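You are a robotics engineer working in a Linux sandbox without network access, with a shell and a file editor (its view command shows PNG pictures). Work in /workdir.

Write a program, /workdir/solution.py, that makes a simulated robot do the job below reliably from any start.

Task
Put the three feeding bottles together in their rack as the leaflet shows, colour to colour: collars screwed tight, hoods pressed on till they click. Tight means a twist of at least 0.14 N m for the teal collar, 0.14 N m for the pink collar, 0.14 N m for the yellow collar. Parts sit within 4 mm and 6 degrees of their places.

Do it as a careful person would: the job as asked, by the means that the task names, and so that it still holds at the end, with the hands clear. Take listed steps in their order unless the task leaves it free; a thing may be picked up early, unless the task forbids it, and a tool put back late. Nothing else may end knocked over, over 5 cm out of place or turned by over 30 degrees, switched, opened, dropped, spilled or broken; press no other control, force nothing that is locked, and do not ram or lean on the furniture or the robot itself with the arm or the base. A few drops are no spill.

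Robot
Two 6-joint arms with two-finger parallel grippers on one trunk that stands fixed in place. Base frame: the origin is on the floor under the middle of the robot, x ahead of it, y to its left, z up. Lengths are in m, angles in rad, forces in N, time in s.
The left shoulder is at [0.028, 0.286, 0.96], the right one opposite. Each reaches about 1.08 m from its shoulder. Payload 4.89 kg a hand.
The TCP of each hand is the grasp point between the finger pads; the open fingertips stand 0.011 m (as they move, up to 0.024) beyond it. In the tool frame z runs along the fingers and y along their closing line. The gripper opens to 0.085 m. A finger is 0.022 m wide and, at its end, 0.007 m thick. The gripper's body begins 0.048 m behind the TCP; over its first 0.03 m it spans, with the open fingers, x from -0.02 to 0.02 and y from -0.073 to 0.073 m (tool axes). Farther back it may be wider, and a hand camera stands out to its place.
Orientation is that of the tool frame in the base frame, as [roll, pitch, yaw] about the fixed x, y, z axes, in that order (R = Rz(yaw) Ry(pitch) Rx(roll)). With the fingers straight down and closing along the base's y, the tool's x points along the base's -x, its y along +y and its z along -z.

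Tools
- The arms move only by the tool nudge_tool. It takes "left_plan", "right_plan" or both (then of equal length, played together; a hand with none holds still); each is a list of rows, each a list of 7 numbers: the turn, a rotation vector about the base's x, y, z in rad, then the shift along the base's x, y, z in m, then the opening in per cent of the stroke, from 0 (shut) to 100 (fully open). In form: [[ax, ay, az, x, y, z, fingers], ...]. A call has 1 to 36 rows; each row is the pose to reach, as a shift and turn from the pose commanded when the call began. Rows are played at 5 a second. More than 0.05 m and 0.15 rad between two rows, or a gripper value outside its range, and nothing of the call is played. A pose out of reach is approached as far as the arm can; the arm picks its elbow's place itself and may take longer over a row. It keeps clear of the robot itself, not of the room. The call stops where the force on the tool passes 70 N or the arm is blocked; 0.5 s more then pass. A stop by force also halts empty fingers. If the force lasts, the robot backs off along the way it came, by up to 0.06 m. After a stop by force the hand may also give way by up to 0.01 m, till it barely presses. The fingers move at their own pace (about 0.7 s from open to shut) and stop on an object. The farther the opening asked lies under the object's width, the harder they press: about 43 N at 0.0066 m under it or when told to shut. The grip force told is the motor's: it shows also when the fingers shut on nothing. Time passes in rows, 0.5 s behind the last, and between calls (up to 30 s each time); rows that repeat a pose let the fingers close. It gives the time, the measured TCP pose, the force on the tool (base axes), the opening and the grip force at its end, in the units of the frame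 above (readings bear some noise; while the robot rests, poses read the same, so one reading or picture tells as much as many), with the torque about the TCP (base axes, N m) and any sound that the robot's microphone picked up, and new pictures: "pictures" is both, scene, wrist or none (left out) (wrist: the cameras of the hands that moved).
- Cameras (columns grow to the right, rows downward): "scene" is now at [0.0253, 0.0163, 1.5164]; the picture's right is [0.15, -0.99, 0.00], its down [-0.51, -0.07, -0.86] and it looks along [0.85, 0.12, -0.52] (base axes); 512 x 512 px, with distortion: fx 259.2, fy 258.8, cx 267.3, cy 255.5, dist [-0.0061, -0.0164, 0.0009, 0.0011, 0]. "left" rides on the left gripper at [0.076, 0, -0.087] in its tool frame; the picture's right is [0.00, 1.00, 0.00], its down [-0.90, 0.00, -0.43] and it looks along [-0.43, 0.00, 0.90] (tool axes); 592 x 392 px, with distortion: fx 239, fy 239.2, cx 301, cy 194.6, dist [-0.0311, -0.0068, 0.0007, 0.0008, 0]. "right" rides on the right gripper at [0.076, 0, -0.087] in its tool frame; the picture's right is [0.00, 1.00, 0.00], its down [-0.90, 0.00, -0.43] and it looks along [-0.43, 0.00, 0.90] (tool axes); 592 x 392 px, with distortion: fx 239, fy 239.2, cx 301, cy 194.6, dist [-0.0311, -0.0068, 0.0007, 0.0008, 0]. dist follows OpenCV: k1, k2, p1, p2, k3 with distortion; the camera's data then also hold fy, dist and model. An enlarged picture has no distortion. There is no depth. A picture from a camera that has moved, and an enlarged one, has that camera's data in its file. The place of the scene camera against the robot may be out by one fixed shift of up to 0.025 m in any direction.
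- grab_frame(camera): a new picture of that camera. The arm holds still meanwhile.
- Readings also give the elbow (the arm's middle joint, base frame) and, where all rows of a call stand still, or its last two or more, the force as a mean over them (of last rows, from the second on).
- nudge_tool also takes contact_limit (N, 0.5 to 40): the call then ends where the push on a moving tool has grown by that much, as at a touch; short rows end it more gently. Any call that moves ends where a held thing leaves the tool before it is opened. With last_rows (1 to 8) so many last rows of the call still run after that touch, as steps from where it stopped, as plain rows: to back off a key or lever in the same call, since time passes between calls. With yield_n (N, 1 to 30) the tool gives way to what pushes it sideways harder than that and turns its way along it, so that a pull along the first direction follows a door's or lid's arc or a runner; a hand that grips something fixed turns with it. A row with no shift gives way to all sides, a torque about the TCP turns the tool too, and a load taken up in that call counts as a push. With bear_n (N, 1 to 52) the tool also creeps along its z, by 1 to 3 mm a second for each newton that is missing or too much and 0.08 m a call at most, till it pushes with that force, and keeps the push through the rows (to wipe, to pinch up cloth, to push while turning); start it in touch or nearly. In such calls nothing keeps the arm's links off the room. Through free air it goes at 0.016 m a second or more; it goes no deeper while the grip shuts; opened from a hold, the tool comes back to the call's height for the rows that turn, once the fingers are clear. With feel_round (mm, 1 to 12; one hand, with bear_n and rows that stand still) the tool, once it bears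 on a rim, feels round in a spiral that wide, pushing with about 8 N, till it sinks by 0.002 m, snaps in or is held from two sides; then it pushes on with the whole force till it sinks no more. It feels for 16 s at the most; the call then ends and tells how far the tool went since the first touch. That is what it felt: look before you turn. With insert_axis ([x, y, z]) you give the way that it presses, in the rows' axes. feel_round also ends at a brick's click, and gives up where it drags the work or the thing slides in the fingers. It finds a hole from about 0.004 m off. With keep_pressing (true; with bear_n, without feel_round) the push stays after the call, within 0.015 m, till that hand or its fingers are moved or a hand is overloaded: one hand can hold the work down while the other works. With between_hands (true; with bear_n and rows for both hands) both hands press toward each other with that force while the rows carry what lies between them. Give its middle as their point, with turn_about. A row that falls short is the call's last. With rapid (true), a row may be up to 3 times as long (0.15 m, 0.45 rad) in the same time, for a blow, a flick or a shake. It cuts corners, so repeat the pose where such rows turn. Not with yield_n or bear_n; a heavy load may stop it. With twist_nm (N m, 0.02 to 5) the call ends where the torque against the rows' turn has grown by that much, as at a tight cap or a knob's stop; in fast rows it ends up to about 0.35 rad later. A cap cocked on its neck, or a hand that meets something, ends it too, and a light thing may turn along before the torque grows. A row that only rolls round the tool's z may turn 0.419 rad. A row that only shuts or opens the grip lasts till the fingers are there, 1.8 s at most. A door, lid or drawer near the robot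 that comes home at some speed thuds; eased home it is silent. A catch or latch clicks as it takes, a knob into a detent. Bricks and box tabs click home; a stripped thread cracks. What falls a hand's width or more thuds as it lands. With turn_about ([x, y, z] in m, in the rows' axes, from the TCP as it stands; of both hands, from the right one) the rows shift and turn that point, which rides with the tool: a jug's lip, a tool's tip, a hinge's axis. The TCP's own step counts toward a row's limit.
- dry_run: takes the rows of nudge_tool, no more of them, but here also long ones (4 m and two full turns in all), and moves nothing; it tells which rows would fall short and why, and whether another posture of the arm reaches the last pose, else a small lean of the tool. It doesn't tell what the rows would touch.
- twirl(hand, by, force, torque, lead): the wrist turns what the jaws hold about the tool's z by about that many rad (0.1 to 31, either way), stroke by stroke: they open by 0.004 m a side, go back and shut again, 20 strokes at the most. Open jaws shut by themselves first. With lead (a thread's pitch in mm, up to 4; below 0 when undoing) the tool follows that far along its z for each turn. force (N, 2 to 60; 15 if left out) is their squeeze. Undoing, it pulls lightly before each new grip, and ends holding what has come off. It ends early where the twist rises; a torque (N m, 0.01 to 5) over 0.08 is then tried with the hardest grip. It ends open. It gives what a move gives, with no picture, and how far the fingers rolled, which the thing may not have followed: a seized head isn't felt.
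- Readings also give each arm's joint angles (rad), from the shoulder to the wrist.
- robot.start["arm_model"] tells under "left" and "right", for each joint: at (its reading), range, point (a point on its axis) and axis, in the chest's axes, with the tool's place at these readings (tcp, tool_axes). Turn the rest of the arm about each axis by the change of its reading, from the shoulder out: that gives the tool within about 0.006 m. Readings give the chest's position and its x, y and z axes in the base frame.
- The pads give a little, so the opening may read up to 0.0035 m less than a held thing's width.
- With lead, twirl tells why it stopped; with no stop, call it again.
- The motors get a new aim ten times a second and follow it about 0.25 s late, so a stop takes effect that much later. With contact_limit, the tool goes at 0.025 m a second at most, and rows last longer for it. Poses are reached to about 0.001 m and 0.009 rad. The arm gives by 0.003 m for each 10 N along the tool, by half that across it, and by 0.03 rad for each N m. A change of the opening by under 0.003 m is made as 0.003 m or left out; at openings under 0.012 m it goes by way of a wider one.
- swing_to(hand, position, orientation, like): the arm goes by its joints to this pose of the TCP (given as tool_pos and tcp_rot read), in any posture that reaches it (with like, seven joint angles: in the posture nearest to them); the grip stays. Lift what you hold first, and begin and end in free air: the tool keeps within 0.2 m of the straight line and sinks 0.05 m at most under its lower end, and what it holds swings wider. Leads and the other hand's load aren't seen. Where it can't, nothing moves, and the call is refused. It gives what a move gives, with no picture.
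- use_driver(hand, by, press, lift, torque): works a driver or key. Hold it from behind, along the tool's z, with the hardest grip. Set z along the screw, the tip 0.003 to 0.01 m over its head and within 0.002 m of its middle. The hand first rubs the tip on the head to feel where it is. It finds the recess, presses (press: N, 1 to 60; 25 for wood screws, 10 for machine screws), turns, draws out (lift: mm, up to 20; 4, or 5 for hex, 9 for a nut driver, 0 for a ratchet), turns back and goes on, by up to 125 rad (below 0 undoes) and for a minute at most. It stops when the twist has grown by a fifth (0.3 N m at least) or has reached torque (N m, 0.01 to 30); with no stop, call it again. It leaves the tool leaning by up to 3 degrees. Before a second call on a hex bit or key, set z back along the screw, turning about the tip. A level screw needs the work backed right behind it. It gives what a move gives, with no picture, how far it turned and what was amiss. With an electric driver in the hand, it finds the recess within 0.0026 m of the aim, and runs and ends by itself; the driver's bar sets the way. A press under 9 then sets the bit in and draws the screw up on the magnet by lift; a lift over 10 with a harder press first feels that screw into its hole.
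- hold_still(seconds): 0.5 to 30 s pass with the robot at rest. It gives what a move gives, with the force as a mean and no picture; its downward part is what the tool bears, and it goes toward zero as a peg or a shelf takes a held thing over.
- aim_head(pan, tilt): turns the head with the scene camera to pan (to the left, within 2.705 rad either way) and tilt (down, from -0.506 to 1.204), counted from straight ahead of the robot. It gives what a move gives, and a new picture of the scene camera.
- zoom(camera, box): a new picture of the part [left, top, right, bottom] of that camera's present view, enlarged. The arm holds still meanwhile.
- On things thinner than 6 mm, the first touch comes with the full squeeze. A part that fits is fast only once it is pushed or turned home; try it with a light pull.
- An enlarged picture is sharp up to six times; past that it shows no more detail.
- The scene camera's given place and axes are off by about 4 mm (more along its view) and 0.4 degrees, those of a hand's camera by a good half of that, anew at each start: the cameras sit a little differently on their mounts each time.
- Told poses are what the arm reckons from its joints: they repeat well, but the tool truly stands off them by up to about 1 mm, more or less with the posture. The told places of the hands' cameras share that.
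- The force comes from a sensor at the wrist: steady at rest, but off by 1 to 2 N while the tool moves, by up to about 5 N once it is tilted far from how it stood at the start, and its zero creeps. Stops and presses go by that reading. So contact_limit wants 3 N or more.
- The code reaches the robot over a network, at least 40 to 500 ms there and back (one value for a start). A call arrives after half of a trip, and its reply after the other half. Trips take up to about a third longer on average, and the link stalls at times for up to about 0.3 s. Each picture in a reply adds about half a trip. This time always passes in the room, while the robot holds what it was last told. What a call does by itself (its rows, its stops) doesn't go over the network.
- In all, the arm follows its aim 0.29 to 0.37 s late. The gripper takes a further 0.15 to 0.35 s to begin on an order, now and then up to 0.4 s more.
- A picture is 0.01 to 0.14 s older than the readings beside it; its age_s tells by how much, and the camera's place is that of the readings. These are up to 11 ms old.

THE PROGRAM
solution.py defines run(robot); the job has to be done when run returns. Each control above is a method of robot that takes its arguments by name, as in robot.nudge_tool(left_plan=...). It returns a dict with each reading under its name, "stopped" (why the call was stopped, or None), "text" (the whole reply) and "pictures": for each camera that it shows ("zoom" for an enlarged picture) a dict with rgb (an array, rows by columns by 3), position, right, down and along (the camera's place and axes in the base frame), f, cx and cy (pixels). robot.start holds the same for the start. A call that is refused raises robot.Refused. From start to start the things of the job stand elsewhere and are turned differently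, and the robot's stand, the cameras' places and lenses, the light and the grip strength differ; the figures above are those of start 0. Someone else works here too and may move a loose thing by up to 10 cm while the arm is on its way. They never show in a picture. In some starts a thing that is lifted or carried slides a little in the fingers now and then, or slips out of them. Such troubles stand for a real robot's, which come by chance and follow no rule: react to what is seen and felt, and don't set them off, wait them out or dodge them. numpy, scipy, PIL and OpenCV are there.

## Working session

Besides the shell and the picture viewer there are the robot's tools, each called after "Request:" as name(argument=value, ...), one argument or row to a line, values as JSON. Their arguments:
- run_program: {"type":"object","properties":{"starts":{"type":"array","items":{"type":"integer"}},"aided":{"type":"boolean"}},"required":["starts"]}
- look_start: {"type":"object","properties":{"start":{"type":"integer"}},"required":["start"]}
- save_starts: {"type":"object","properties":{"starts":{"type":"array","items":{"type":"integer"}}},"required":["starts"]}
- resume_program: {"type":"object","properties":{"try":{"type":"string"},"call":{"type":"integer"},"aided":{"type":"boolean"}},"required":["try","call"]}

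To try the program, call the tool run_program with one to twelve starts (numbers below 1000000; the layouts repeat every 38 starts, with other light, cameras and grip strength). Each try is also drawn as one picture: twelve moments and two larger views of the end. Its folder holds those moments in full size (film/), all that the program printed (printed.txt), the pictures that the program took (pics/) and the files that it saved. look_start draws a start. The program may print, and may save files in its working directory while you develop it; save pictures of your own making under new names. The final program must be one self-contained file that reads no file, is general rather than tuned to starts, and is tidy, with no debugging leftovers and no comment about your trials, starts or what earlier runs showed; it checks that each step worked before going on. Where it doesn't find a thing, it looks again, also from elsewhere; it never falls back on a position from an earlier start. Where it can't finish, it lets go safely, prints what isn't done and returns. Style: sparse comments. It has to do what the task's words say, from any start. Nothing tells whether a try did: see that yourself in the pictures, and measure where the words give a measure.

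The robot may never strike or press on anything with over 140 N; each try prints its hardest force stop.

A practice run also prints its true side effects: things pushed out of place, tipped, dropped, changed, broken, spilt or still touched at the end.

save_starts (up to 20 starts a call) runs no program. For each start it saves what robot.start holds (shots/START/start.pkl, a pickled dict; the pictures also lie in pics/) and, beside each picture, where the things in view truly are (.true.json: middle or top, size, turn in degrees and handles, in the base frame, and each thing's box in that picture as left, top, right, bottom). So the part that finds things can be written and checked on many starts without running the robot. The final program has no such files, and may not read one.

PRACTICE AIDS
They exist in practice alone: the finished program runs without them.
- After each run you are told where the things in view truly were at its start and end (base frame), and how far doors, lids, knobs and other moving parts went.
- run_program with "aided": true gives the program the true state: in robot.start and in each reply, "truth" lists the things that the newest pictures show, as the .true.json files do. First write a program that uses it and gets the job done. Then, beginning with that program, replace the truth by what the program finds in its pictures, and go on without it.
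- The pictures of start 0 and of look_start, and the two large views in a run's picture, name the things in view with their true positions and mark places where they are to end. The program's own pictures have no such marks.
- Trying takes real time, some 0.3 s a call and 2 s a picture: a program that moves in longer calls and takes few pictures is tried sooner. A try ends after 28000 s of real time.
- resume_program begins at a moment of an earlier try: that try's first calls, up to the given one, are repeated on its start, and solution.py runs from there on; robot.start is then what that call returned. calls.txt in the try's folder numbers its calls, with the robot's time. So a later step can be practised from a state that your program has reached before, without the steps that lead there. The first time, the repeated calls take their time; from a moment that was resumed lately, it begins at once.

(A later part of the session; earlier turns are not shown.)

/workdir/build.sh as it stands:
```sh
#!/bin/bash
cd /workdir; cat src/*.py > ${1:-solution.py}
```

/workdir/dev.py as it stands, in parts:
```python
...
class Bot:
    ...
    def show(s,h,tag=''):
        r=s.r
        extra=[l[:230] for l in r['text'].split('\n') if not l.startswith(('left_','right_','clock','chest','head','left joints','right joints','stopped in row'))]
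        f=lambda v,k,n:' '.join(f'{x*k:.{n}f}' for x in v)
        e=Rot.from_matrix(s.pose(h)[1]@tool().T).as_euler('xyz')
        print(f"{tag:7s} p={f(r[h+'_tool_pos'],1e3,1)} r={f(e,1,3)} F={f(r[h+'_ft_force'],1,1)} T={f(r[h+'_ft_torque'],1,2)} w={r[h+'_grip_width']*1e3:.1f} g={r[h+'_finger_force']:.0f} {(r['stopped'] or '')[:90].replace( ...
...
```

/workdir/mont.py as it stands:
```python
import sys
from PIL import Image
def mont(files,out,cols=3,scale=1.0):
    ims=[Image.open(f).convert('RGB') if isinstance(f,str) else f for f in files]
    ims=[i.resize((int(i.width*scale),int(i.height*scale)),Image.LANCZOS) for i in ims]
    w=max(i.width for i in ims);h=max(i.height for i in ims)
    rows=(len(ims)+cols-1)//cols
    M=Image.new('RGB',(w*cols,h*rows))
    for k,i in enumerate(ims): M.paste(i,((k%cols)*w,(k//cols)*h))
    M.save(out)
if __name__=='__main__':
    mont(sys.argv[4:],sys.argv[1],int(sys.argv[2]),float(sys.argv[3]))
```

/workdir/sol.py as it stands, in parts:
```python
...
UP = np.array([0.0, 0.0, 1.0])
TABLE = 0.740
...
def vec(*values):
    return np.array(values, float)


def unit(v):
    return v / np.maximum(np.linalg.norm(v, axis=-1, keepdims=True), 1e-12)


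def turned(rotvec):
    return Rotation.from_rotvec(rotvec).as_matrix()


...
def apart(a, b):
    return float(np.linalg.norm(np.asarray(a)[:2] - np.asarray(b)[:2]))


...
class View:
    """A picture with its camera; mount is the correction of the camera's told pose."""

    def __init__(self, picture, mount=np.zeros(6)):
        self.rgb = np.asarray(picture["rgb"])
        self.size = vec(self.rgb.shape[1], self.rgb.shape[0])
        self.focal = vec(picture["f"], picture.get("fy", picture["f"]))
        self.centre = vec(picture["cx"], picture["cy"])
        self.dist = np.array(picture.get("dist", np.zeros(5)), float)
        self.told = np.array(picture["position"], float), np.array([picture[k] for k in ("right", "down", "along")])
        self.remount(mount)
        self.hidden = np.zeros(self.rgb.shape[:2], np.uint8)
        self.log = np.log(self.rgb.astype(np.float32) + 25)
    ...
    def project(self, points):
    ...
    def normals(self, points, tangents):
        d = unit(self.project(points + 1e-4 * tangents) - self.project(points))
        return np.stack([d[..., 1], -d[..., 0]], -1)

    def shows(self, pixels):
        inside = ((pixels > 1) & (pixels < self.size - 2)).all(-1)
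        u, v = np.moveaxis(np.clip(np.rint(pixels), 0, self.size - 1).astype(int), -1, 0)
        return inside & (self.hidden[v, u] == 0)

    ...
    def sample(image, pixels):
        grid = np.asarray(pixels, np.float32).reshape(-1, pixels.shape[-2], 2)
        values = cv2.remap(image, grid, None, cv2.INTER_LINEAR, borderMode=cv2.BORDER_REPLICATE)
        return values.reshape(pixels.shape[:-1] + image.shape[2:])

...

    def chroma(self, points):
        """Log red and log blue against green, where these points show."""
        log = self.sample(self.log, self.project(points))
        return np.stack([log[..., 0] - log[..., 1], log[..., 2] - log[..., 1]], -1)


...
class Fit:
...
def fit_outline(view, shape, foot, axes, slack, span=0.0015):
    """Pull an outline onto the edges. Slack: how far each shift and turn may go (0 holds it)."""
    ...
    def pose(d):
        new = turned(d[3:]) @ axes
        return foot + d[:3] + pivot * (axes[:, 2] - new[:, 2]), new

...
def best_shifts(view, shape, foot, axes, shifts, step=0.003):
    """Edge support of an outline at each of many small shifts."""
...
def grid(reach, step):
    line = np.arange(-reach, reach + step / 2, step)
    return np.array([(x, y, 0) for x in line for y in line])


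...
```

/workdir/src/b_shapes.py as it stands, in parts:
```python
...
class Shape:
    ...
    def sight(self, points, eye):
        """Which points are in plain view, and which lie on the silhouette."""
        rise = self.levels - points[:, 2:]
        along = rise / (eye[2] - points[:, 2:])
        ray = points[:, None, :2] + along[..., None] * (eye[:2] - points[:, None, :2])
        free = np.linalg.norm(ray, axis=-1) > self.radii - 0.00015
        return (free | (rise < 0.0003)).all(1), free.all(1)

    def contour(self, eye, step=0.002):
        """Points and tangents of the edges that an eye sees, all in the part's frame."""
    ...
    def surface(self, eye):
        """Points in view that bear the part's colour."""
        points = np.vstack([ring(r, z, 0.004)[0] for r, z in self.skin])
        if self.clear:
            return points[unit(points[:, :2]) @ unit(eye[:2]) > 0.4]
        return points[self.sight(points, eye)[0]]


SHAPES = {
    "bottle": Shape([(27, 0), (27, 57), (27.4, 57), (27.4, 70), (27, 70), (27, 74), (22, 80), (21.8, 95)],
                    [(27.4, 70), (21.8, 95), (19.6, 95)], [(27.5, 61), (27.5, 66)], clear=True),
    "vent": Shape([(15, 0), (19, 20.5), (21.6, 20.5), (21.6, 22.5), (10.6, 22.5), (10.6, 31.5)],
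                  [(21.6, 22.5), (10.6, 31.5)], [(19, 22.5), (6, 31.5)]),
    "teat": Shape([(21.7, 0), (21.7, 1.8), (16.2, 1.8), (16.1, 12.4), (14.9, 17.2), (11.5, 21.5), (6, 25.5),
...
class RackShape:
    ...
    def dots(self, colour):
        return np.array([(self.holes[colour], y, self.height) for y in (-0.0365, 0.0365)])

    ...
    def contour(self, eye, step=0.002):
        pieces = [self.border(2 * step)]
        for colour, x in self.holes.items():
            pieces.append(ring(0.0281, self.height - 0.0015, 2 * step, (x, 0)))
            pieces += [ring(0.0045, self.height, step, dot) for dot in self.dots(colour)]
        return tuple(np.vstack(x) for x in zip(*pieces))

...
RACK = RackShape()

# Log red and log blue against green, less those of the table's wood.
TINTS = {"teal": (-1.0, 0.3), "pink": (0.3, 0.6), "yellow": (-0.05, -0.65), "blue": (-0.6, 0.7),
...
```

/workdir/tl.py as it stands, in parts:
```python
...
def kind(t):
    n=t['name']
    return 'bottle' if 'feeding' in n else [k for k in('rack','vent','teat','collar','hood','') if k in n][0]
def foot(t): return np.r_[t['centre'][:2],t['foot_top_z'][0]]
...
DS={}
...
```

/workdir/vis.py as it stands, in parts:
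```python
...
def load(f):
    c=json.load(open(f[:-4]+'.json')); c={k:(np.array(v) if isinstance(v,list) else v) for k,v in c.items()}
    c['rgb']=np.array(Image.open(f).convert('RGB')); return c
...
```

```bash
cd /workdir && python3 - <<'E'
s=open('src/b_shapes.py').read()
i=s.index('# Log red and log blue')
s=s[:i]+'''# Log red and log blue against green, under white light.
TINTS = {"teal": vec(-0.8, -0.02), "pink": vec(0.45, 0.18), "yellow": vec(0.14, -0.9),
         "blue": vec(-0.35, 0.29), "amber": vec(0.19, -0.39), "wood": vec(0.15, -0.27), "tray": vec(-0.06, 0.03)}
COLOURS = ("teal", "pink", "yellow")
PAINTS = {"bottle": COLOURS, "vent": ("blue",), "teat": ("amber",), "collar": COLOURS, "hood": ()}


def tinted(tints, colour):
    """Which of these tints show a colour, pure or thinned."""
    strength = np.linalg.norm(TINTS[colour])
    along = tints @ TINTS[colour] / strength
    aside = np.abs(tints @ vec(-TINTS[colour][1], TINTS[colour][0])) / strength
    return (along > 0.5 * strength) & (aside < 0.06 + 0.2 * along)


'''
s=s.replace('''        if self.clear:
            return points[unit(points[:, :2]) @ unit(eye[:2]) > 0.4]
        return points[self.sight(points, eye)[0]]''','''        return points if self.clear else points[self.sight(points, eye)[0]]''')
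s=s.replace("[(27.5, 61), (27.5, 66)], clear=True","[(27.4, 61), (27.4, 66)], clear=True")
open('src/b_shapes.py','w').write(s)
s=open('src/c_view.py').read()
s=s.replace('''    """A picture with its camera; mount is the correction of the camera's told pose."""

    def __init__(self, picture, mount=np.zeros(6)):
''','''    """A picture with its camera. Mount corrects the camera's told pose, cast its colours."""

    def __init__(self, picture, mount=np.zeros(6), cast=np.zeros(2)):
        self.cast = cast
''')
s=s.replace('''    def chroma(self, points):
        """Log red and log blue against green, where these points show."""
        log = self.sample(self.log, self.project(points))
        return np.stack([log[..., 0] - log[..., 1], log[..., 2] - log[..., 1]], -1)
''','''    def tints(self, points):
        log = self.sample(self.log, self.project(points))
        return np.stack([log[..., 0] - log[..., 1], log[..., 2] - log[..., 1]], -1) - self.cast

    def paint(self, kind, points):
        """For each colour that a part may have, the share of these points that show it."""
        tints, shown = self.tints(points), self.shows(self.project(points))
        return {c: (tinted(tints, c) & shown).sum(-1) / np.maximum(shown.sum(-1), 1) for c in PAINTS[kind]}
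''')
open('src/c_view.py','w').write(s)
open('src/d_find.py','w').write('''
# ---------------------------------------------------------------- searching the table

CELL = 0.003
FIELD = np.stack(np.broadcast_arrays(np.arange(0.42, 1.1, CELL)[:, None], np.arange(-0.6, 0.9, CELL), TABLE), -1)


def colour_cast(view):
    """The camera's cast, taking the warmer half of what it sees on the table for wood."""
    shown = view.shows(view.project(FIELD))
    tints = view.tints(FIELD)[shown] + view.cast
    return np.median(tints[tints[:, 1] < np.percentile(tints[:, 1], 45)], 0) - TINTS["wood"]


def likely_feet(view, kind, count):
    """Where in a wide picture upright parts of one kind may stand, the likeliest first."""
    shape, merit = SHAPES[kind], np.zeros(FIELD.shape[:2])
    for i, j in itertools.product(*(range(0, n, 16) for n in merit.shape)):
        tile = FIELD[i:i + 16, j:j + 16] + 0.003 * UP
        shown = view.shows(view.project(tile + shape.height / 2 * UP))
        if not shown.any():
            continue
        middle = tile.mean((0, 1))
        points, tangents = shape.contour(view.at - middle, 0.005)
        support = view.support(view.project(tile[..., None, :] + points), view.normals(middle + points, tangents))
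        if PAINTS[kind]:
            shares = view.paint(kind, tile[..., None, :] + shape.surface(view.at - middle))
            support *= np.minimum(0.4 + np.max(list(shares.values()), 0) * (4 if shape.clear else 1), 1)
        merit[i:i + 16, j:j + 16] = support * shown
    peaks = np.argwhere((merit == ndimage.maximum_filter(merit, 15)) & (merit > 0.3))
    peaks = sorted(map(tuple, peaks), key=lambda p: -merit[p])[:count]
    return [(FIELD[p] + 0.003 * UP, merit[p]) for p in peaks]


def likely_racks(view, count):
    """Where a wide picture shows a white slab of the rack's size: feet and headings, the likeliest first."""
    top = FIELD + RACK.height * UP
    shown = view.shows(view.project(top))
    tints, light = view.tints(top), view.sample(view.log, view.project(top))[..., 1]
    wood = shown & (np.linalg.norm(tints - TINTS["wood"], axis=-1) < 0.1)
    white = (np.linalg.norm(tints, axis=-1) < 0.1) & (light > np.median(light[wood]) - 0.05)
    white = np.where(shown, white, 0.3).astype(np.float32)
    line = np.arange(-52, 53) * CELL
    around = np.stack(np.broadcast_arrays(line[:, None], line, 0), -1)
    angles, merits = np.arange(0, np.pi, np.pi / 60), []
    for angle in angles:
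        local = around @ turned(angle * UP)
        gap = RACK.gap(local)
        face, fringe = gap < 0, (gap > 0) & (gap < 0.015)
        for x in RACK.holes.values():
            face &= np.hypot(local[..., 0] - x, local[..., 1]) > 0.03
        merits.append(cv2.filter2D(white, -1, (face / face.sum() - fringe / fringe.sum()).astype(np.float32)))
    merit, best = np.max(merits, 0), np.argmax(merits, 0)
    peaks = np.argwhere((merit == ndimage.maximum_filter(merit, 15)) & (merit > 0.3))
    peaks = sorted(map(tuple, peaks), key=lambda p: -merit[p])[:count]
    return [(FIELD[p], angles[best[p]], merit[p]) for p in peaks]


def fit_rack(view, foot, angle, reach):
    """The rack's fit near a guess, turned as its dots tell; None if they don't show."""
    shifts = grid(reach, 0.0015)
    turns = angle + np.arange(-reach, reach + 1e-6, 0.0015) / 0.1
    merits = np.array([best_shifts(view, RACK, foot, turned(a * UP), shifts) for a in turns])
    i, j = np.unravel_index(merits.argmax(), merits.shape)
    fit = fit_outline(view, RACK, foot + shifts[j], turned(turns[i] * UP), (0.003, 0.003, 0.001, 0, 0, 0.03), 0.002)
    votes = {}
    for flip in (0, np.pi):
        axes = turned(flip * UP) @ fit.axes
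        votes[flip] = sum(tinted(view.tints(fit.foot + RACK.dots(c) @ axes.T), c).sum() for c in COLOURS)
    flip = max(votes, key=votes.get)
    fit.axes = turned(flip * UP) @ fit.axes
    return fit if votes[flip] >= 2 and votes[0] != votes[np.pi] else None


def table_map(views):
    """Which cells of the field are bare table, and the trays as (middle, axes, half size)."""
    wood, grey, seen = (np.zeros(FIELD.shape[:2]) for _ in range(3))
    for view in views:
        rim = FIELD + 0.008 * UP
        shown, tints = view.shows(view.project(rim)), view.tints(rim)
        light = view.sample(view.log, view.project(rim))[..., 1]
        bare = shown & (np.linalg.norm(tints - TINTS["wood"], axis=-1) < 0.11)
        wood += bare
        grey += shown & (np.linalg.norm(tints - TINTS["tray"], axis=-1) < 0.1) & (tints[..., 0] < -0.03)
        seen += shown
    return wood, grey, seen
''')
E
./build.sh sol.py; cat > /tmp/t2.py <<'E'
import sys; sys.path.insert(0,'/workdir')
from tl import *
import time
ims=[]
for s,D in DS.items():
    VS=[]
    for p in D['pics']:
        if p['tag']!='wide': continue
        v=View(p['pic']); v.hidden[230:,:225]=1; v.hidden[230:,378:]=1; v.hidden[340:]=1; v.cast=colour_cast(v); VS.append(v)
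        t0=time.time()
        out=f"{s} {p['hand']}"
        for k in SHAPES:
            T=[foot(t) for t in D['all'] if kind(t)==k and 'tray' not in t['name'] and v.shows(v.project(foot(t)+SHAPES[k].height/2*UP))]
            C=likely_feet(v,k,6)
            out+=f' | {k}{len(T)}:'+' '.join(('+' if any(apart(f,t)<.008 for t in T) else '-')+'%02.0f'%(m*100) for f,m in C[:len(T)+2])
        r=[t for t in D['all'] if kind(t)=='rack'][0]
        out+=' | rack '+' '.join('%.0fmm %.0fdeg %.2f'%(apart(f,r['centre'])*1e3,(np.degrees(a)-r['yaw']+90)%180-90,m) for f,a,m in likely_racks(v,2))
        print(out,'%.1fs'%(time.time()-t0))
    w,g,n=table_map(VS); ims.append(Image.fromarray((np.dstack([w,n*.3,g])/np.maximum(n,1)[...,None]*255).astype(np.uint8)[::-1,::-1]))
mont(ims,'v/a.png',3,1)
E
python3 /tmp/t2.py
```

```text
38 right | bottle0:-69 -66 | vent0:-32 -32 | teat3:+89 +83 +82 -50 -45 | collar3:+90 +89 +88 -33 | hood3:-76 -74 +68 -67 +66 | rack 1mm 0deg 0.74 48mm 0deg 0.60 4.4s
38 left | bottle3:+63 +59 +50 -46 -45 | vent3:+87 +85 +84 | teat0:-59 -55 | collar0:-46 -45 | hood1:-79 -73 -72 | rack 5mm 0deg 0.77 48mm 0deg 0.60 4.1s
38 left | bottle3:+67 -59 -56 +53 -51 | vent3:+84 +83 +82 -32 | teat3:+82 +81 +79 -57 -56 | collar3:+88 +87 +87 -38 -33 | hood2:-84 -68 -64 -64 | rack 4mm 0deg 0.89 48mm 0deg 0.60 4.9s
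41 right | bottle0:-75 -74 | vent0:-34 -32 | teat3:+84 +83 -78 +60 -46 | collar3:+90 +87 +86 | hood3:-81 -81 +69 -68 +64 | rack 4mm 2deg 0.47 66mm -1deg 0.42 4.3s
41 left | bottle3:+66 +57 -47 -46 -42 | vent3:+90 +88 +82 | teat1:+71 -58 -57 | collar1:+63 -50 -31 | hood1:-79 -77 -75 | rack 1mm -1deg 0.87 48mm -1deg 0.55 4.2s
41 left | bottle3:-71 -66 -65 +60 +57 | vent3:+77 +76 +55 -32 | teat3:+82 +80 +75 -60 -55 | collar3:+90 +90 +87 -34 -34 | hood3:-75 -74 -71 -71 -69 | rack 4mm -1deg 0.88 256mm -61deg 0.37 5.4s
48 right | bottle0:-75 -73 | vent0:-33 -33 | teat3:+85 +85 -68 +62 -52 | collar3:+90 +89 +88 | hood3:-84 -79 +71 +69 -68 | rack 9mm 1deg 0.66 73mm 1deg 0.49 4.6s
48 left | bottle3:+72 +70 +59 -59 -43 | vent3:+87 +86 +85 | teat1:+69 -52 -51 | collar1:-86 -31 -31 | hood1:-79 -77 -75 | rack 3mm -2deg 0.86 50mm -2deg 0.56 4.4s
48 left | bottle3:-66 +65 -64 +61 -59 | vent3:+80 +78 +75 -32 -32 | teat3:+86 -82 +78 -60 -51 | collar3:+90 +90 +87 -38 -38 | hood3:-81 -79 +72 -70 -70 | rack 5mm -2deg 0.88 230mm -74deg 0.43 4.8s
66 right | bottle0:-68 -68 | vent0:-33 -32 | teat3:+81 +66 -66 +52 -47 | collar3:+89 +87 +87 | hood3:-83 -78 +71 +69 -65 | rack 8mm 1deg 0.61 68mm 1deg 0.43 4.3s
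66 left | bottle3:+67 +53 -49 +43 -38 | vent3:+86 +83 +80 | teat2:+59 -55 -46 -45 | collar1:+85 -40 | hood1:-75 -71 -68 | rack 4mm 1deg 0.88 46mm 1deg 0.57 4.7s
66 left | bottle3:-62 -56 +56 +56 +53 | vent3:+79 +75 +75 -32 | teat3:+78 -58 +57 +57 -48 | collar3:+89 +88 +87 -38 -31 | hood3:-76 -71 -69 -64 +62 | rack 1mm -2deg 0.89 40mm 1deg 0.59 4.6s
67 right | bottle0:-82 -79 | vent0:-35 -34 | teat3:+84 +84 -64 -61 -56 | collar3:+93 +92 +90 | hood3:-88 -85 -81 +77 +75 | rack 4mm -1deg 0.89 53mm -1deg 0.63 4.6s
67 left | bottle3:-73 +64 -52 -49 -40 | vent3:+86 -84 +83 | teat1:+62 -61 -57 | collar0:-59 -46 | hood0:-72 -71 | rack 8mm 2deg 0.78 55mm -1deg 0.54 4.5s
67 left | bottle3:+67 +66 +64 -57 -56 | vent3:+84 +83 +78 | teat2:-77 +71 -60 -51 | collar3:-88 -86 -64 -33 -31 | hood3:-69 -68 -67 -67 -67 | rack 5mm 2deg 0.85 39mm 2deg 0.60 4.6s
75 right | bottle0:-72 -70 | vent0:-32 -32 | teat3:+84 +84 +81 -52 -51 | collar3:+90 +88 +88 | hood3:-80 -73 +71 +71 +69 | rack 5mm 1deg 0.43 51mm -2deg 0.32 4.5s
75 left | bottle3:+65 +63 -56 +46 -43 | vent3:+87 +86 +85 | teat1:+76 -56 -52 | collar2:+85 -71 | hood2:-78 -75 -74 -69 | rack 8mm 1deg 0.86 67mm -2deg 0.48 4.3s
75 left | bottle3:-70 +65 -64 -58 -53 | vent3:+80 +75 -65 -33 -33 | teat3:+88 +85 +84 -55 -54 | collar3:+89 +88 +88 -43 -36 | hood3:-78 -77 -72 +68 +67 | rack 7mm 1deg 0.89 52mm 1deg 0.59 4.5s
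```

View /workdir/v/a.png

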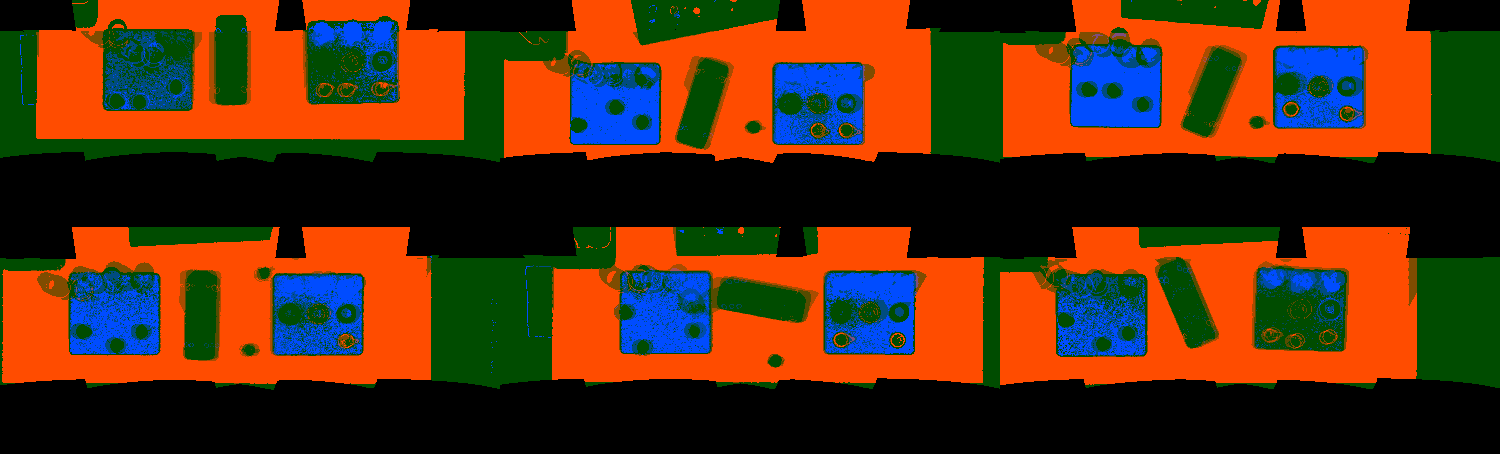

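```bash
cd /workdir && python3 - <<'E'
import pickle,numpy as np
S=pickle.load(open('shots/0/start.pkl','rb'))
print([k for k in S]); print(S['arm_model']['left']); print({k:v for k,v in S['pictures']['left'].items() if k!='rgb'})
E
grep -h -o "stop[a-z ]*[:(][^\[]\{0,120\}" runs/*/printed.txt | sed 's/[0-9.]\+/N/g' | sort | uniq -c | sort -rn | head; ls runs; ls runs/013*; head -c 1500 runs/013*/calls.txt
```

```text
['stopped', 'text', 'clock', 'left_tool_pos', 'left_tcp_rot', 'left_ft_force', 'left_ft_torque', 'left_grip_width', 'left_finger_force', 'left_joint angles', 'left_elbow', 'right_tool_pos', 'right_tcp_rot', 'right_ft_force', 'right_ft_torque', 'right_grip_width', 'right_finger_force', 'right_joint angles', 'right_elbow', 'chest position', 'chest axes', 'head pan, tilt', 'pictures', 'arm_model']
{'at': [0.23073, 0.13509, 0.0, 1.83661, 1.97152, 1.57027, 0.22969], 'range': [[-2.96706, 2.96706], [-1.65806, 1.95477], [0.0, 0.0], [0.03491, 2.86234], [-1.15192, 4.76475], [-2.96706, 2.96706], [-3.05433, 3.05433]], 'point': [[0.06, 0.42, 0.0], [0.0284, 0.2857, 0.0], [0.0284, 0.2857, 0.0], [0.1141, 0.4001, 0.4211], [0.4654, 0.3175, 0.2681], [0.4364, 0.1939, 0.2681], [0.5337, 0.171, 0.1681]], 'axis': [[0.0, 0.0, -1.0], [0.2287, 0.9735, 0.0], [0.0, 0.0, 0.0], [0.2287, 0.9735, 0.0], [-0.2287, -0.9735, 0.0], [0.9735, -0.2287, -0.0002], [0.0003, 0.0005, 1.0]], 'slides': [False, False, False, False, False, False, False], 'tcp': [0.5337, 0.1709, 0.0261], 'tool_axes': [[-1.0, 0.001, 0.0003], [0.001, 1.0, -0.0005], [-0.0003, -0.0005, -1.0]]}
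{'position': array([0.4568, 0.1723, 1.0727]), 'right': array([ 2.1e-03,  1.0e+00, -3.0e-04]), 'down': array([ 0.9022, -0.0017,  0.4314]), 'along': array([ 0.4314, -0.0012, -0.9022]), 'f': 239.0, 'cx': 301.0, 'cy': 194.6, 'fy': 239.2, 'dist': array([-0.0311, -0.0068,  0.0007,  0.0008,  0.    ]), 'model': 'radial', 'age_s': 0.129}
002_start1
004_start0
005_start1
006_start22
007_start22
008_start22
009_start22
010_start22
011_start22
012_start22
013_start22
014_start38
014_start41
014_start47
014_start48
014_start51
014_start66
014_start67
014_start75
calls.txt
film
film.png
pics
printed.txt
solution.py
1 2.9 s nudge_tool
2 4.8 s nudge_tool
3 6.5 s nudge_tool
4 8.4 s nudge_tool
5 8.4 s grab_frame
6 11.8 s nudge_tool
7 13.4 s nudge_tool
8 16.5 s nudge_tool
9 18.0 s nudge_tool
10 19.5 s nudge_tool
11 19.6 s grab_frame
12 19.6 s zoom
13 22.0 s nudge_tool
14 24.1 s nudge_tool
15 25.8 s nudge_tool
16 27.6 s nudge_tool
17 27.7 s grab_frame
18 30.2 s nudge_tool
19 31.7 s nudge_tool
20 34.7 s nudge_tool
21 36.0 s nudge_tool
22 37.3 s nudge_tool
23 37.4 s grab_frame
24 37.4 s zoom
25 39.0 s nudge_tool
26 41.1 s nudge_tool
27 42.5 s nudge_tool
28 44.6 s nudge_tool
29 44.7 s grab_frame
30 46.4 s nudge_tool
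31 47.9 s nudge_tool
32 50.0 s nudge_tool
33 51.7 s nudge_tool
34 52.9 s nudge_tool
35 53.1 s grab_frame
36 53.2 s zoom
37 55.1 s nudge_tool
38 57.2 s nudge_tool
39 58.7 s nudge_tool
40 60.8 s nudge_tool
41 60.8 s grab_frame
42 63.0 s nudge_tool
43 64.4 s nudge_tool
44 67.0 s nudge_tool
45 68.5 s nudge_tool
46 68.5 s grab_frame
47 69.6 s nudge_tool
48 71.8 s nudge_tool
49 73.4 s nudge_tool
50 76.3 s nudge_tool
51 76.4 s grab_frame
52 78.3 s nudge_tool
53 83.0 s nudge_tool
54 85.3 s nudge_tool
55 87.0 s nudge_tool
56 89.9 s nudge_tool
57 89.9 s grab_frame
58 91.8 s nudge_tool
59 96.5 s nudge_tool
60 98.9 s nudge_tool
61 100.5 s nudge_tool
62 103.4 s nudge_tool
63 103.5 s grab_frame
64 105.4 s nudge_tool
65 110.1 s nudge_tool
66 112.4 s nudge_tool
67 114.1 s nudge_tool
68 117.2 s nudge_tool
69 117.2 s grab_frame
70 119.2 s nudge_tool
71 122.3 s nudge_tool
72 124.4 s nudge_tool
73 126.1
```

```bash
cd /workdir && for r in runs/010* runs/011* runs/012*; do echo == $r; head -c 2600 $r/printed.txt | cut -c1-200; done
```

```text
== runs/010_start22
F20 a-0.4 tw0.2 turned -3.2 Tz -0.05 stopped in row 3 ( [] collar z 0.841 bottle 82.0 rel 166.0 rack [11.0]
F20 a0.4 tw0.12 turned 0.4 Tz -0.01 stopped in row 2 ( [] collar z 0.842 bottle 82.0 rel 166.0 rack [11.0]
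F20 a0.4 tw0.16 turned 7.0 Tz 0.05 stopped in row 5 ( [] collar z 0.842 bottle 81.0 rel 174.0 rack [11.0]
F20 a0.4 tw0.25 turned 22.7 Tz -0.03  [] collar z 0.841 bottle 85.0 rel 193.0 rack [11.0]
F20 a-0.8 tw0.2 turned -26.7 Tz -0.02 stopped in row 13  [] collar z 0.842 bottle 81.0 rel 170.0 rack [11.0]
F20 a-0.4 tw0.25 turned -9.7 Tz -0.02 stopped in row 6 ( [] collar z 0.841 bottle 80.0 rel 162.0 rack [11.0]
F20 a-0.4 tw0.3 turned -5.6 Tz -0.02 stopped in row 4 ( [] collar z 0.841 bottle 76.0 rel 160.0 rack [11.0]
F10 a-0.4 tw0.3 turned -22.7 Tz 0.08  [] collar z 0.841 bottle 54.0 rel 159.0 rack [11.0]
F5 a-0.4 tw0.15 turned -22.8 Tz 0.05  [] collar z 0.841 bottle 31.0 rel 159.0 rack [11.0]
F20 a-0.4 tw0.4 turned -19.6 Tz 0.0 stopped in row 10  [] collar z 0.841 bottle 11.0 rel 160.0 rack [11.0]
F20 a-0.4 tw0.5 turned -22.5 Tz 0.11  [] collar z 0.841 bottle -5.0 rel 159.0 rack [11.0]
F35 a-0.4 tw0.5 turned -19.8 Tz -0.04 stopped in row 10  [] collar z 0.841 bottle -14.0 rel 159.0 rack [11.0]
F35 a-0.4 tw0.7 turned -11.8 Tz -0.04 stopped in row 7 ( [] collar z 0.842 bottle -25.0 rel 159.0 rack [11.0]
F50 a-0.4 tw1.0 turned -22.3 Tz 0.25  [] collar z 0.841 bottle -43.0 rel 159.0 rack [11.0]
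== runs/011_start22
free    p=738.3 304.6 869.2 r=0.001 0.000 0.198 F=-0.2 0.0 -0.2 T=0.01 -0.01 -0.01 w=60.1 g=0  
bottle 87.0 rel 210.0
bear    p=739.5 304.3 866.0 r=-0.008 -0.001 1.000 F=-3.5 -0.5 39.9 T=0.09 0.28 -0.02 w=48.7 g=42  
-0.2 yaw 45.9 Tz 0.04 0.01 0.01 F [-4.4, -0.8, 40.0] z 0.8658 bottle 87.0 rel 199.0
-0.2 yaw 34.7 Tz 0.03 0.0 0.0 F [-4.4, -0.4, 39.9] z 0.8657 bottle 87.0 rel 188.0
-0.06 yaw 31.2 Tz 0.04 0.01 -0.01 F [-4.4, -0.5, 40.2] z 0.8656 bottle 86.0 rel 185.0
-0.06 yaw 27.7 Tz 0.07 0.02 0.01 F [-4.6, -0.3, 40.1] z 0.8656 bottle 86.0 rel 182.0
-0.06 yaw 24.3 Tz 0.07 0.01 -0.01 F [-4.3, -0.7, 39.9] z 0.8656 bottle 85.0 rel 179.0
-0.06 yaw 20.9 Tz 0.09 0.02 0.0 F [-3.9, -0.7, 38.5] z 0.8656 bottle 84.0 rel 177.0
-0.06 yaw 17.3 Tz 0.11 0.01 0.0 F [-4.4, -0.3, 38.0] z 0.8655 bottle 83.0 rel 174.0
-0.06 yaw 13.9 Tz 0.1 0.01 -0.01 F [-4.8, 0.1, 40.0] z 0.8655 bottle 82.0 rel 172.0
-0.06 yaw 10.1 Tz 0.15 0.02 0.0 F [-5.4, 1.1, 39.5] z 0.8655 bottle 81.0 rel 169.0
-0.06 yaw 7.0 Tz 0.12 0.02 -0.01 F [-4.9, 0.0, 40.1] z 0.8653 bottle 79.0 rel 168.0
-0.06 yaw 3.3 Tz 0.15 0.02 0.0 F [-5.1, -0.4, 39.6] z 0.8653 bottle 78.0 rel 165.0
-0.2 yaw -7.8 Tz 0.3 0.0 0.03 F [-3.6, 0.7, 40.4] z 0.8652 bottle 73.0 rel 159.0
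-0.2 yaw -19.3 Tz 0.28 0.01 0.0 F [-3.6, 1.7, 40.0] z 0.8652 bottle 62.0 rel 159.0
0.03 yaw -17.6 Tz -0.16 -0.04 -0.02 F [-4.5, -0.1, 40.2] z 0.8653 bottle 63.0 rel 160.0
0.03 yaw -16.1 Tz -0.14 -0.02 0.0 F [-4.3, 0.4, 40.2] z 0.8653 bottle 64.0 rel 160.0
0.03 yaw -14.4 Tz -0.13 -0.02 -0.01 F [-4.2, -0.1, 39.9] z 0.8653 bottle 66.0 rel 160.0
0.03 yaw -12.9 Tz -0.13 -0.02 -0.01 F [-4.4, 0.1, 40.0] z 0.8656 bottle 67.0 rel 160.0
0.03 yaw -11.0 Tz -0.12 -0.01 0.01 F [-4.3, -0.5, 39.8] z 0.8656 bottle 69.0 rel 160.0
0.03 yaw -9.3 Tz -0.13 -0.03 -0.02 F [-3.7, -0.2, 39.3] z 0.8655 bottle 70.0 rel 161.0
clock: 239.5
left_tool_pos: [0.7402, 0.3042, 0.8655]
left_tcp_rot: [3.141, 0.009, 2.979]
left_ft_force: [-3.7, -0.2, 39.3]
left_mean force: [-3.79, -0.06, 39.36]
left_still pressing with: 40
left_ft_torque: [-0.08, 0.08, -0.02]
left_grip_width: 0.0487
left_finger_force: 41.6
left_joint angles: [-0.028, 0.604, 0.0, 1.515, 2.126, 1.567, -0.19]
left_elbow: [0.301, 0.4199, 1.3099]
right_tool_pos: [0.6358, -0.1163, 1.0279]
right_tcp_rot: [-3.141, 0.0, 3.141]
right_ft_force: [0.1, 0.7, 1.1]
right_mean force: [0.24, 0.64, 0.9]
right_ft_torque: [-0.1, 0.02, -0.01]
right_grip_width: 0.0853
right_finger_force: 0.1
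right_joint angles: [0.278, 0.375, 0.0, 1.417, 1.791, 1.571, 0.279]
right_elbow: [0.2082, -0.37, 1.3551]
chest position: [-0.0008, -0.0005, 0.9597]
chest axes: 
== runs/012_start22
grip    p=868.0 75.0 777.5 r=0.002 -0.260 -0.397 F=-0.4 -0.1 0.1 T=0.05 -0.05 0.03 w=52.1 g=1  
    TRUE  rack 739 304 754 y11 t0; hood 873 73 927 y-91 t0
touch   p=737.0 303.0 879.9 r=0.008 -0.265 0.184 F=0.1 -0.6 1.7 T=0.10 0.04 0.03 w=54.4 g=14 stopped in row 13 the force on the tool changed by as much as was asked; the  
   foot z 0.8464
    TRUE  rack 739 304 754 y11 t0; bottle 741 304 794 y70 t0; teat 741 303 863 y-165 t0; hood 742 304 870 y-57 t1; collar 741 304 841 y-129 t0
    TRUE  rack 739 304 754 y11 t0; bottle 740 304 793 y70 t0; teat 740 303 863 y-165 t0; hood 740 304 870 y-58 t0; collar 740 304 841 y-129 t0
press   p=740.9 304.4 916.4 r=-0.006 0.002 0.194 F=-0.2 0.1 1.1 T=0.01 -0.07 0.00 w=0.0 g=34 stopped in row 33 the force on the tool changed by as much as was asked; the  
    TRUE  rack 739 304 754 y11 t0; bottle 740 304 793 y70 t0; teat 740 303 863 y-165 t0; hood 740 304 870 y-58 t0; collar 740 304 841 y-129 t0
press   p=740.6 304.1 916.3 r=-0.004 -0.002 0.194 F=0.0 0.2 2.0 T=0.00 -0.03 0.00 w=0.0 g=34 stopped in row 7 the force on the tool changed by as much as was asked; the c 
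    TRUE  rack 739 304 754 y11 t0; bottle 740 304 793 y70 t0; teat 740 303 863 y-165 t0; hood 740 304 870 y-58 t0; collar 740 304 841 y-129 t0
press   p=741.0 304.0 916.3 r=-0.004 -0.002 0.194 F=-0.2 -0.1 1.7 T=0.04 0.01 0.00 w=0.0 g=32 stopped in row 7 the force on the tool changed by as much as was asked; the c 
    TRUE  rack 739 304 754 y11 t0; bottle 740 304 793 y70 t0; teat 740 303 863 y-165 t0; hood 740 304 870 y-58 t0; collar 740 304 841 y-129 t0
press   p=741.1 304.4 916.3 r=-0.006 -0.002 0.194 F=0.2 -0.3 1.7 T=0.03 0.05 0.01 w=0.0 g=32 stopped in row 7 the force on the tool changed by as much as was asked; the c 
    TRUE  rack 739 304 754 y11 t0; bottle 740 304 793 y70 t0; teat 740 303 863 y-165 t0; hood 740 304 870 y-58 t0; collar 740 304 841 y-129 t0
grip    p=826.7 692.9 816.1 r=0.002 -0.265 0.299 F=0.3 0.0 3.3 T=0.08 0.08 0.04 w=53.6 g=20  
    TRUE  rack 739 304 754 y11 t0; bottle 830 692 951 y114 t0
touch   p=819.9 319.8 828.0 r=-0.000 -0.249 0.192 F=0.2 -0.6 1.0 T=0.08 0.18 0.02 w=53.6 g=20 stopped in row 12 the force on the tool changed by as much as was asked; the  
   foot z 0.7563
    TRUE  rack 739 304 754 y11 t0; bottle 823 320 803 y107 t1
    TRUE  rack 739 304 754 y11 t0; bottle 822 320 793 y108 t0
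grip    p=744.0 501.8 794.7 r=0.002 -0.264 0.095 F=-0.1 -0.8 0.4 T=0.15 0.00 0.04 w=20.8 g=20  
    TRUE  rack 739 304 754 y11 t0; vent 747 502 921 y-87 t0
touch   p=819.7 319.9 871.7 r=-0.004 -0.257 0.194 F=0.3 -0.7 1.6 T=0.11 0.03 0.04 w
```

```bash
cd /workdir && cat runs/009_start22/solution.py | head -50; echo ======; head -c 1800 runs/009_start22/printed.txt; echo =====; cat runs/013_start22/solution.py | head -40; head -c 1500 runs/013_start22/printed.txt | cut -c1-220
```

```text
import sys; sys.path.insert(0,'/workdir')
from dev import *
def run(robot):
    b=Bot(robot); h='left'
    C=np.array([.739,.304,.754])
    def st():
        b.call('grab_frame',camera=h)
        c=near(b,'pink collar',C);o=near(b,'pink feeding',C);t=near(b,'teat',C)
        print('     collar z',c['centre'][2],'yaw',c['yaw'],'bottle',o['yaw'],'rel',(c['yaw']-o['yaw'])%360,'teat',t['yaw'],'rack',[(r['centre'],r['yaw']) for r in b.things('rack')])
    def stroke(F,a,tw,w=.040,turn=.1):
        b.go(h,([C[0],C[1],.835+.0175+tipz(.05)],tool(.2)),grip=pct(.06),hold=1)
        b.go(h,grip=pct(w),hold=1); b.show(h,'grip')
        p,R=b.pose(h)
        b.go(h,(p,R),hold=4,bear_n=F,keep_pressing=True); b.show(h,'bear')
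        p,R=b.pose(h)
        r=b.go(h,(p,Rot.from_euler('z',a).as_matrix()@R),turn=turn,bear_n=F,twist_nm=tw); b.show(h,'F%d'%F); st()
        if r['stopped']: print(r['stopped'])
        b.go(h,grip=pct(.06),hold=1); b.show(h,'open')
    b.go(h,grip=pct(.068),hold=1); st()
    for k in range(3): stroke(10,-2.2,.2,turn=.2)
    stroke(10,-1.2,.2)
    stroke(10,-1.2,.2)
    stroke(20,-1.2,.2)
======
     collar z 0.846 yaw 69.0 bottle 89.0 rel 340.0 teat -146.0 rack [([0.739, 0.304, 0.754], 11.0)]
grip    p=738.9 304.7 873.8 r=0.002 0.002 0.201 F=0.0 0.2 -0.4 T=-0.03 -0.01 -0.01 w=48.7 g=41  
bear    p=739.2 304.1 873.5 r=0.004 -0.004 0.201 F=-0.1 0.1 9.3 T=0.13 0.03 -0.03 w=48.7 g=42  
F10     p=738.7 304.2 872.8 r=0.007 0.005 -1.993 F=0.4 -1.7 8.8 T=-0.07 -0.03 0.03 w=48.7 g=42  
     collar z 0.845 yaw -57.0 bottle 88.0 rel 215.0 teat -148.0 rack [([0.739, 0.304, 0.754], 11.0)]
open    p=738.6 304.2 873.0 r=0.007 0.005 -1.993 F=-0.1 -0.3 0.1 T=0.04 -0.02 0.00 w=60.5 g=0  
grip    p=739.2 304.1 870.1 r=-0.004 -0.002 0.200 F=-0.4 0.1 4.4 T=0.09 -0.05 0.00 w=48.1 g=41  
bear    p=739.4 303.9 870.0 r=-0.002 -0.002 0.200 F=-1.1 0.1 8.6 T=0.12 0.01 0.00 w=48.1 g=42  
F10     p=739.3 304.0 869.0 r=-0.002 -0.003 -1.997 F=-1.1 -0.7 11.1 T=-0.05 0.04 0.02 w=48.1 g=42  
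     collar z 0.844 yaw 177.0 bottle 87.0 rel 90.0 teat -149.0 rack [([0.739, 0.304, 0.754], 11.0)]
open    p=739.2 303.8 869.1 r=-0.002 -0.003 -1.997 F=0.2 -0.3 -0.1 T=0.07 0.02 -0.01 w=60.1 g=0  
grip    p=739.0 304.7 869.0 r=-0.006 -0.004 0.194 F=0.4 0.1 0.3 T=0.00 0.06 0.00 w=47.3 g=40  
bear    p=739.3 304.3 868.8 r=-0.002 -0.003 0.194 F=-0.9 0.4 8.6 T=0.07 0.15 -0.01 w=47.3 g=41  
F10     p=739.1 303.8 867.7 r=-0.001 -0.001 -2.004 F=-0.9 -1.3 10.2 T=-0.21 0.04 0.04 w=47.3 g=41  
     collar z 0.843 yaw 51.0 bottle 86.0 rel 325.0 teat -150.0 rack [([0.739, 0.304, 0.754], 11.0)]
open    p=739.0 303.9 867.8 r=-0.001 -0.001 -2.004 F=-0.2 0.1 -0.1 T=0.00 -0.02 0.02 w=60.5 g=0  
grip    p=739.2 304.3 869.2 r=-0.004 0.000 0.196 F=-0.2 0.1 0.3 T=0.00 -0.02 -0.01 w=48.1 g=41  
bear    p=739.4 304.1 869.1 r=-0.002 -0.005 0.196 F=-0.9 0.8 10.1 T=0.03 0.00 -0.02 w=48.1 g=42  
F10     p=739.2 304.3 868.2 r=-0.000 =====
import sys; sys.path.insert(0,'/workdir')
from dev import *
def run(robot):
    b=Bot(robot); h='left'
    C=np.array([.7405,.304,.754])
    b.go(h,b.pose(h)[0]+[0,0,.02])
    b.go(h,([C[0],C[1],.97],tool(.19)),grip=0,hold=3)
    b.go(h,[C[0],C[1],.925])
    b.go(h,[C[0],C[1],.905],contact_limit=3,step=.001); b.show(h,'touch')
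    for F in(10,16,22,30,40):
        r=b.go(h,b.pose(h),hold=6,bear_n=F,keep_pressing=True); b.show(h,'F%d'%F); state(b,C)
        print([k for k in r if not k.startswith(('left_','right_'))])
    b.go(h,[C[0],C[1],.96]); b.go(h,grip=pct(.07),hold=1)
    b.go(h,[C[0],C[1],.847+.014+tipz(.055)]); b.go(h,grip=pct(.049),hold=1); b.show(h,'grip')
    b.go(h,b.pose(h)[0]+[0,0,.006],step=.002,hold=2); b.show(h,'pull'); state(b,C)
    b.go(h,b.pose(h)[0]-[0,0,.006],step=.002,hold=2)
    b.go(h,grip=pct(.07),hold=1)
    b.go(h,[C[0],C[1],.795+tipz(.055)+.037]); b.go(h,grip=pct(.04),hold=1); b.show(h,'grip')
    for d in([0,.02,0],[.03,0,0],[.04,0,0]):
        b.go(h,b.pose(h)[0]+d,step=.005); b.show(h,'drag'); state(b,b.pose(h)[0])
    b.go(h,grip=pct(.07),hold=1); b.go(h,b.pose(h)[0]+[0,0,.1]); state(b,b.pose(h)[0])
touch   p=741.2 304.2 916.0 r=-0.002 0.002 0.189 F=-0.1 -0.3 1.3 T=0.05 -0.02 0.03 w=0.0 g=32 stopped in row 12 the force on the tool changed by as much as was asked; the  
F10     p=741.4 304.0 915.7 r=-0.002 -0.002 0.189 F=-0.4 0.1 10.4 T=0.00 0.04 0.02 w=0.0 g=32  
    TRUE  rack 739 304 754 y11 t0; bottle 740 304 793 y70 t0; teat 740 303 863 y-165 t0; hood 741 304 869 y-61 t0; collar 740 304 841 y-129 t0
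['stopped', 'text', 'clock', "left joints allow a turn about the tool's z of", 'chest position', 'chest axes', 'head pan, tilt', 'truth', 'pictures']
F16     p=741.3 303.6 915.6 r=-0.002 -0.002 0.191 F=-0.5 0.6 14.2 T=0.02 0.08 0.03 w=0.0 g=32  
    TRUE  rack 739 304 754 y11 t0; bottle 740 304 793 y70 t0; teat 740 303 863 y-165 t0; hood 741 303 869 y-61 t0; collar 741 303 841 y-129 t0
['stopped', 'text', 'clock', "left joints allow a turn about the tool's z of", 'chest position', 'chest axes', 'head pan, tilt', 'truth', 'pictures']
F22     p=741.1 303.6 914.5 r=-0.002 -0.004 0.191 F=-1.6 0.6 22.0 T=0.05 0.11 0.01 w=0.0 g=32  ['heard: snap']
    TRUE  rack 739 304 754 y11 t0; bottle 741 303 793 y71 t0; teat 741 303 863 y-165 t0; hood 741 303 868 y-61 t0; collar 741 303 841 y-129 t0
['stopped', 'text', 'clock', "left joints allow a turn about the tool's z of", 'chest position', 'chest axes', 'head pan, tilt', 'heard', 'truth', 'pictures']
F30     p=741.4 303.7 914.4 r=-0.002 -0.004 0.191 F=-2.7 0.6 30.1 T=-0.01 0.16 0.01 w=0.0 g=32  
    TRUE  rack 739 304 754 y11 t0; bott
```

```bash
cd /workdir && df -h . | tail -1; du -sh runs; ls runs/014_start41/pics | head -12; cat runs/014_start41/pics/002*.json | head -c 900; echo; head -5 runs/014_start41/calls.txt; python3 - <<'E'
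import pickle,numpy as np
from scipy.spatial.transform import Rotation as R
for s in range(0,38,6):
    S=pickle.load(open(f'shots/{s}/start.pkl','rb'))
    for h in ('left','right'):
        p=S['pictures'][h];A=R.from_euler('xyz',S[h+'_tcp_rot']).as_matrix()
        print(s,h,np.round((p['position']-S[h+'_tool_pos'])@A,4),np.round(p['along']@A,3),p['f'],p['cx'],p['cy'],p['rgb'].shape,S['chest position'])
E
```

```text
/dev/vda        252G  1.8G   80G   3% /
284M	runs
000_left.json
000_left.png
000_right.json
000_right.png
000_scene.json
000_scene.png
002_right.json
002_right.png
003_zoom.json
003_zoom.png
004_zoom.json
004_zoom.png
{"position": [0.7433, -0.1696, 1.1377], "right": [0.0009, 1.0, 0.0008], "down": [0.9033, -0.0011, 0.4291], "along": [0.4291, 0.0004, -0.9033], "f": 239.0, "cx": 301.0, "cy": 194.6, "fy": 239.2, "dist": [-0.0311, -0.0068, 0.0007, 0.0008, 0], "model": "radial", "age_s": 0.103}
1 2.1 s nudge_tool
2 2.3 s grab_frame
3 2.5 s zoom
4 2.7 s zoom
5 3.0 s zoom
0 left [ 0.0768  0.0011 -0.0867] [-0.431 -0.     0.902] 239.0 301.0 194.6 (392, 592, 3) [0.0002, 0.0001, 0.9602]
0 right [ 0.0763  0.0007 -0.0879] [-0.431 -0.001  0.902] 239.0 301.0 194.6 (392, 592, 3) [0.0002, 0.0001, 0.9602]
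6 left [ 0.0765  0.0007 -0.0869] [-0.428 -0.001  0.904] 239.0 301.0 194.6 (392, 592, 3) [-0.0001, -0.0001, 0.96]
6 right [ 0.0764  0.0001 -0.0878] [-0.428 -0.001  0.904] 239.0 301.0 194.6 (392, 592, 3) [-0.0001, -0.0001, 0.96]
12 left [ 0.0764  0.0016 -0.0866] [-0.431  0.001  0.902] 239.0 301.0 194.6 (392, 592, 3) [0.0001, 0.0002, 0.96]
12 right [ 0.0764  0.0006 -0.0878] [-0.429  0.001  0.903] 239.0 301.0 194.6 (392, 592, 3) [0.0001, 0.0002, 0.96]
18 left [ 0.0757 -0.0011 -0.0869] [-0.432 -0.002  0.902] 239.0 301.0 194.6 (392, 592, 3) [-0.0001, 0.0001, 0.9599]
18 right [ 0.0758 -0.0005 -0.0874] [-0.433 -0.001  0.902] 239.0 301.0 194.6 (392, 592, 3) [-0.0001, 0.0001, 0.9599]
24 left [ 0.0759 -0.0013 -0.0868] [-0.43   0.001  0.903] 239.0 301.0 194.6 (392, 592, 3) [0.0002, 0.0, 0.9599]
24 right [ 0.0756 -0.0009 -0.0875] [-0.43   0.002  0.903] 239.0 301.0 194.6 (392, 592, 3) [0.0002, 0.0, 0.9599]
30 left [ 0.0751 -0.001  -0.087 ] [-0.432  0.002  0.902] 239.0 301.0 194.6 (392, 592, 3) [-0.0, -0.0001, 0.9599]
30 right [ 0.0753 -0.0003 -0.0873] [-0.433  0.001  0.901] 239.0 301.0 194.6 (392, 592, 3) [-0.0, -0.0001, 0.9599]
36 left [ 0.0767 -0.0007 -0.0869] [-0.429  0.     0.904] 239.0 301.0 194.6 (392, 592, 3) [0.0, 0.0001, 0.96]
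36 right [ 0.0763 -0.0005 -0.0875] [-0.43   0.001  0.903] 239.0 301.0 194.6 (392, 592, 3) [0.0, 0.0001, 0.96]
```

```bash
cd /workdir && python3 - <<'E'
from tl import *
M=pickle.load(open('data/mounts.pkl','rb'))
for s,D in DS.items():
    for h in('left','right'):
        a=np.array([np.r_[(p['pic']['position']-p['pose'][0])@p['pose'][1],p['pic']['along']@p['pose'][1],p['pic']['right']@p['pose'][1]] for p in D['pics'] if p['hand']==h])*1e3
        cam=np.array([[0,1,0],[-.9022,0,-.4312],[-.4312,0,.9022]])
        print(s,h,np.round(a.mean(0)[:3],1),'sd',np.round(a.std(0),2)[[0,1,2,3,4,6]],'corrected',np.round(a.mean(0)[:3]+M[s,h][:3]@cam*1e3,1),np.round(M[s,h][3:]*1e3,1))
E
```

```text
38 left [ 74.9   1.2 -86.7] sd [0.73 0.63 0.2  0.61 0.92 0.64] corrected [ 74.8   1.3 -88.2] [-2.9  4.2 -8.7]
38 right [ 75.3   0.7 -87.4] sd [0.43 0.25 0.25 0.68 0.81 0.89] corrected [ 75.8   3.4 -86.5] [0.8 2.1 4.7]
41 left [ 76.6   1.3 -86.7] sd [0.61 0.65 0.21 0.77 0.71 0.49] corrected [ 77.5   2.7 -87.1] [ 0.1 -2.8 -2.7]
41 right [ 76.4   0.6 -87.6] sd [0.63 0.4  0.22 0.2  0.69 0.54] corrected [ 76.9   1.6 -88.6] [-0.   0.1 -0.9]
48 left [ 76.8   0.5 -86.9] sd [0.46 0.54 0.19 0.88 0.48 0.52] corrected [ 77.1   1.1 -83.8] [ 1.2 -1.9 -1. ]
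48 right [ 76.2   0.3 -87.6] sd [0.29 0.31 0.11 0.74 0.41 0.35] corrected [ 76.8   1.1 -90.8] [-0.6 -0.1 -1.5]
66 left [ 77.    0.1 -86.9] sd [0.46 0.55 0.28 0.75 1.03 0.87] corrected [ 77.4   1.4 -88.2] [0.6 1.8 3.6]
66 right [ 76.5   0.  -87.7] sd [0.34 0.41 0.1  0.96 0.93 1.08] corrected [ 76.2   1.1 -90.3] [-0.4 -0.5 -1.1]
67 left [ 74.7  -0.7 -86.9] sd [0.41 0.62 0.26 1.09 0.81 0.91] corrected [ 75.6  -0.2 -83.9] [ 0.8 -2.3 -1.5]
67 right [ 74.8  -0.7 -87.3] sd [0.5  0.5  0.12 1.15 0.87 0.56] corrected [ 74.3  -0.4 -84.4] [ 1.6 -2.5 -3. ]
75 left [ 76.1  -0.9 -86.3] sd [0.52 0.46 0.21 0.98 0.55 0.56] corrected [ 73.   -2.7 -87.9] [0.9 2.3 1.4]
75 right [ 75.5  -0.2 -87.4] sd [0.27 0.4  0.22 0.54 0.8  0.75] corrected [ 75.    2.2 -85.4] [ 1.   0.  -1.5]
```

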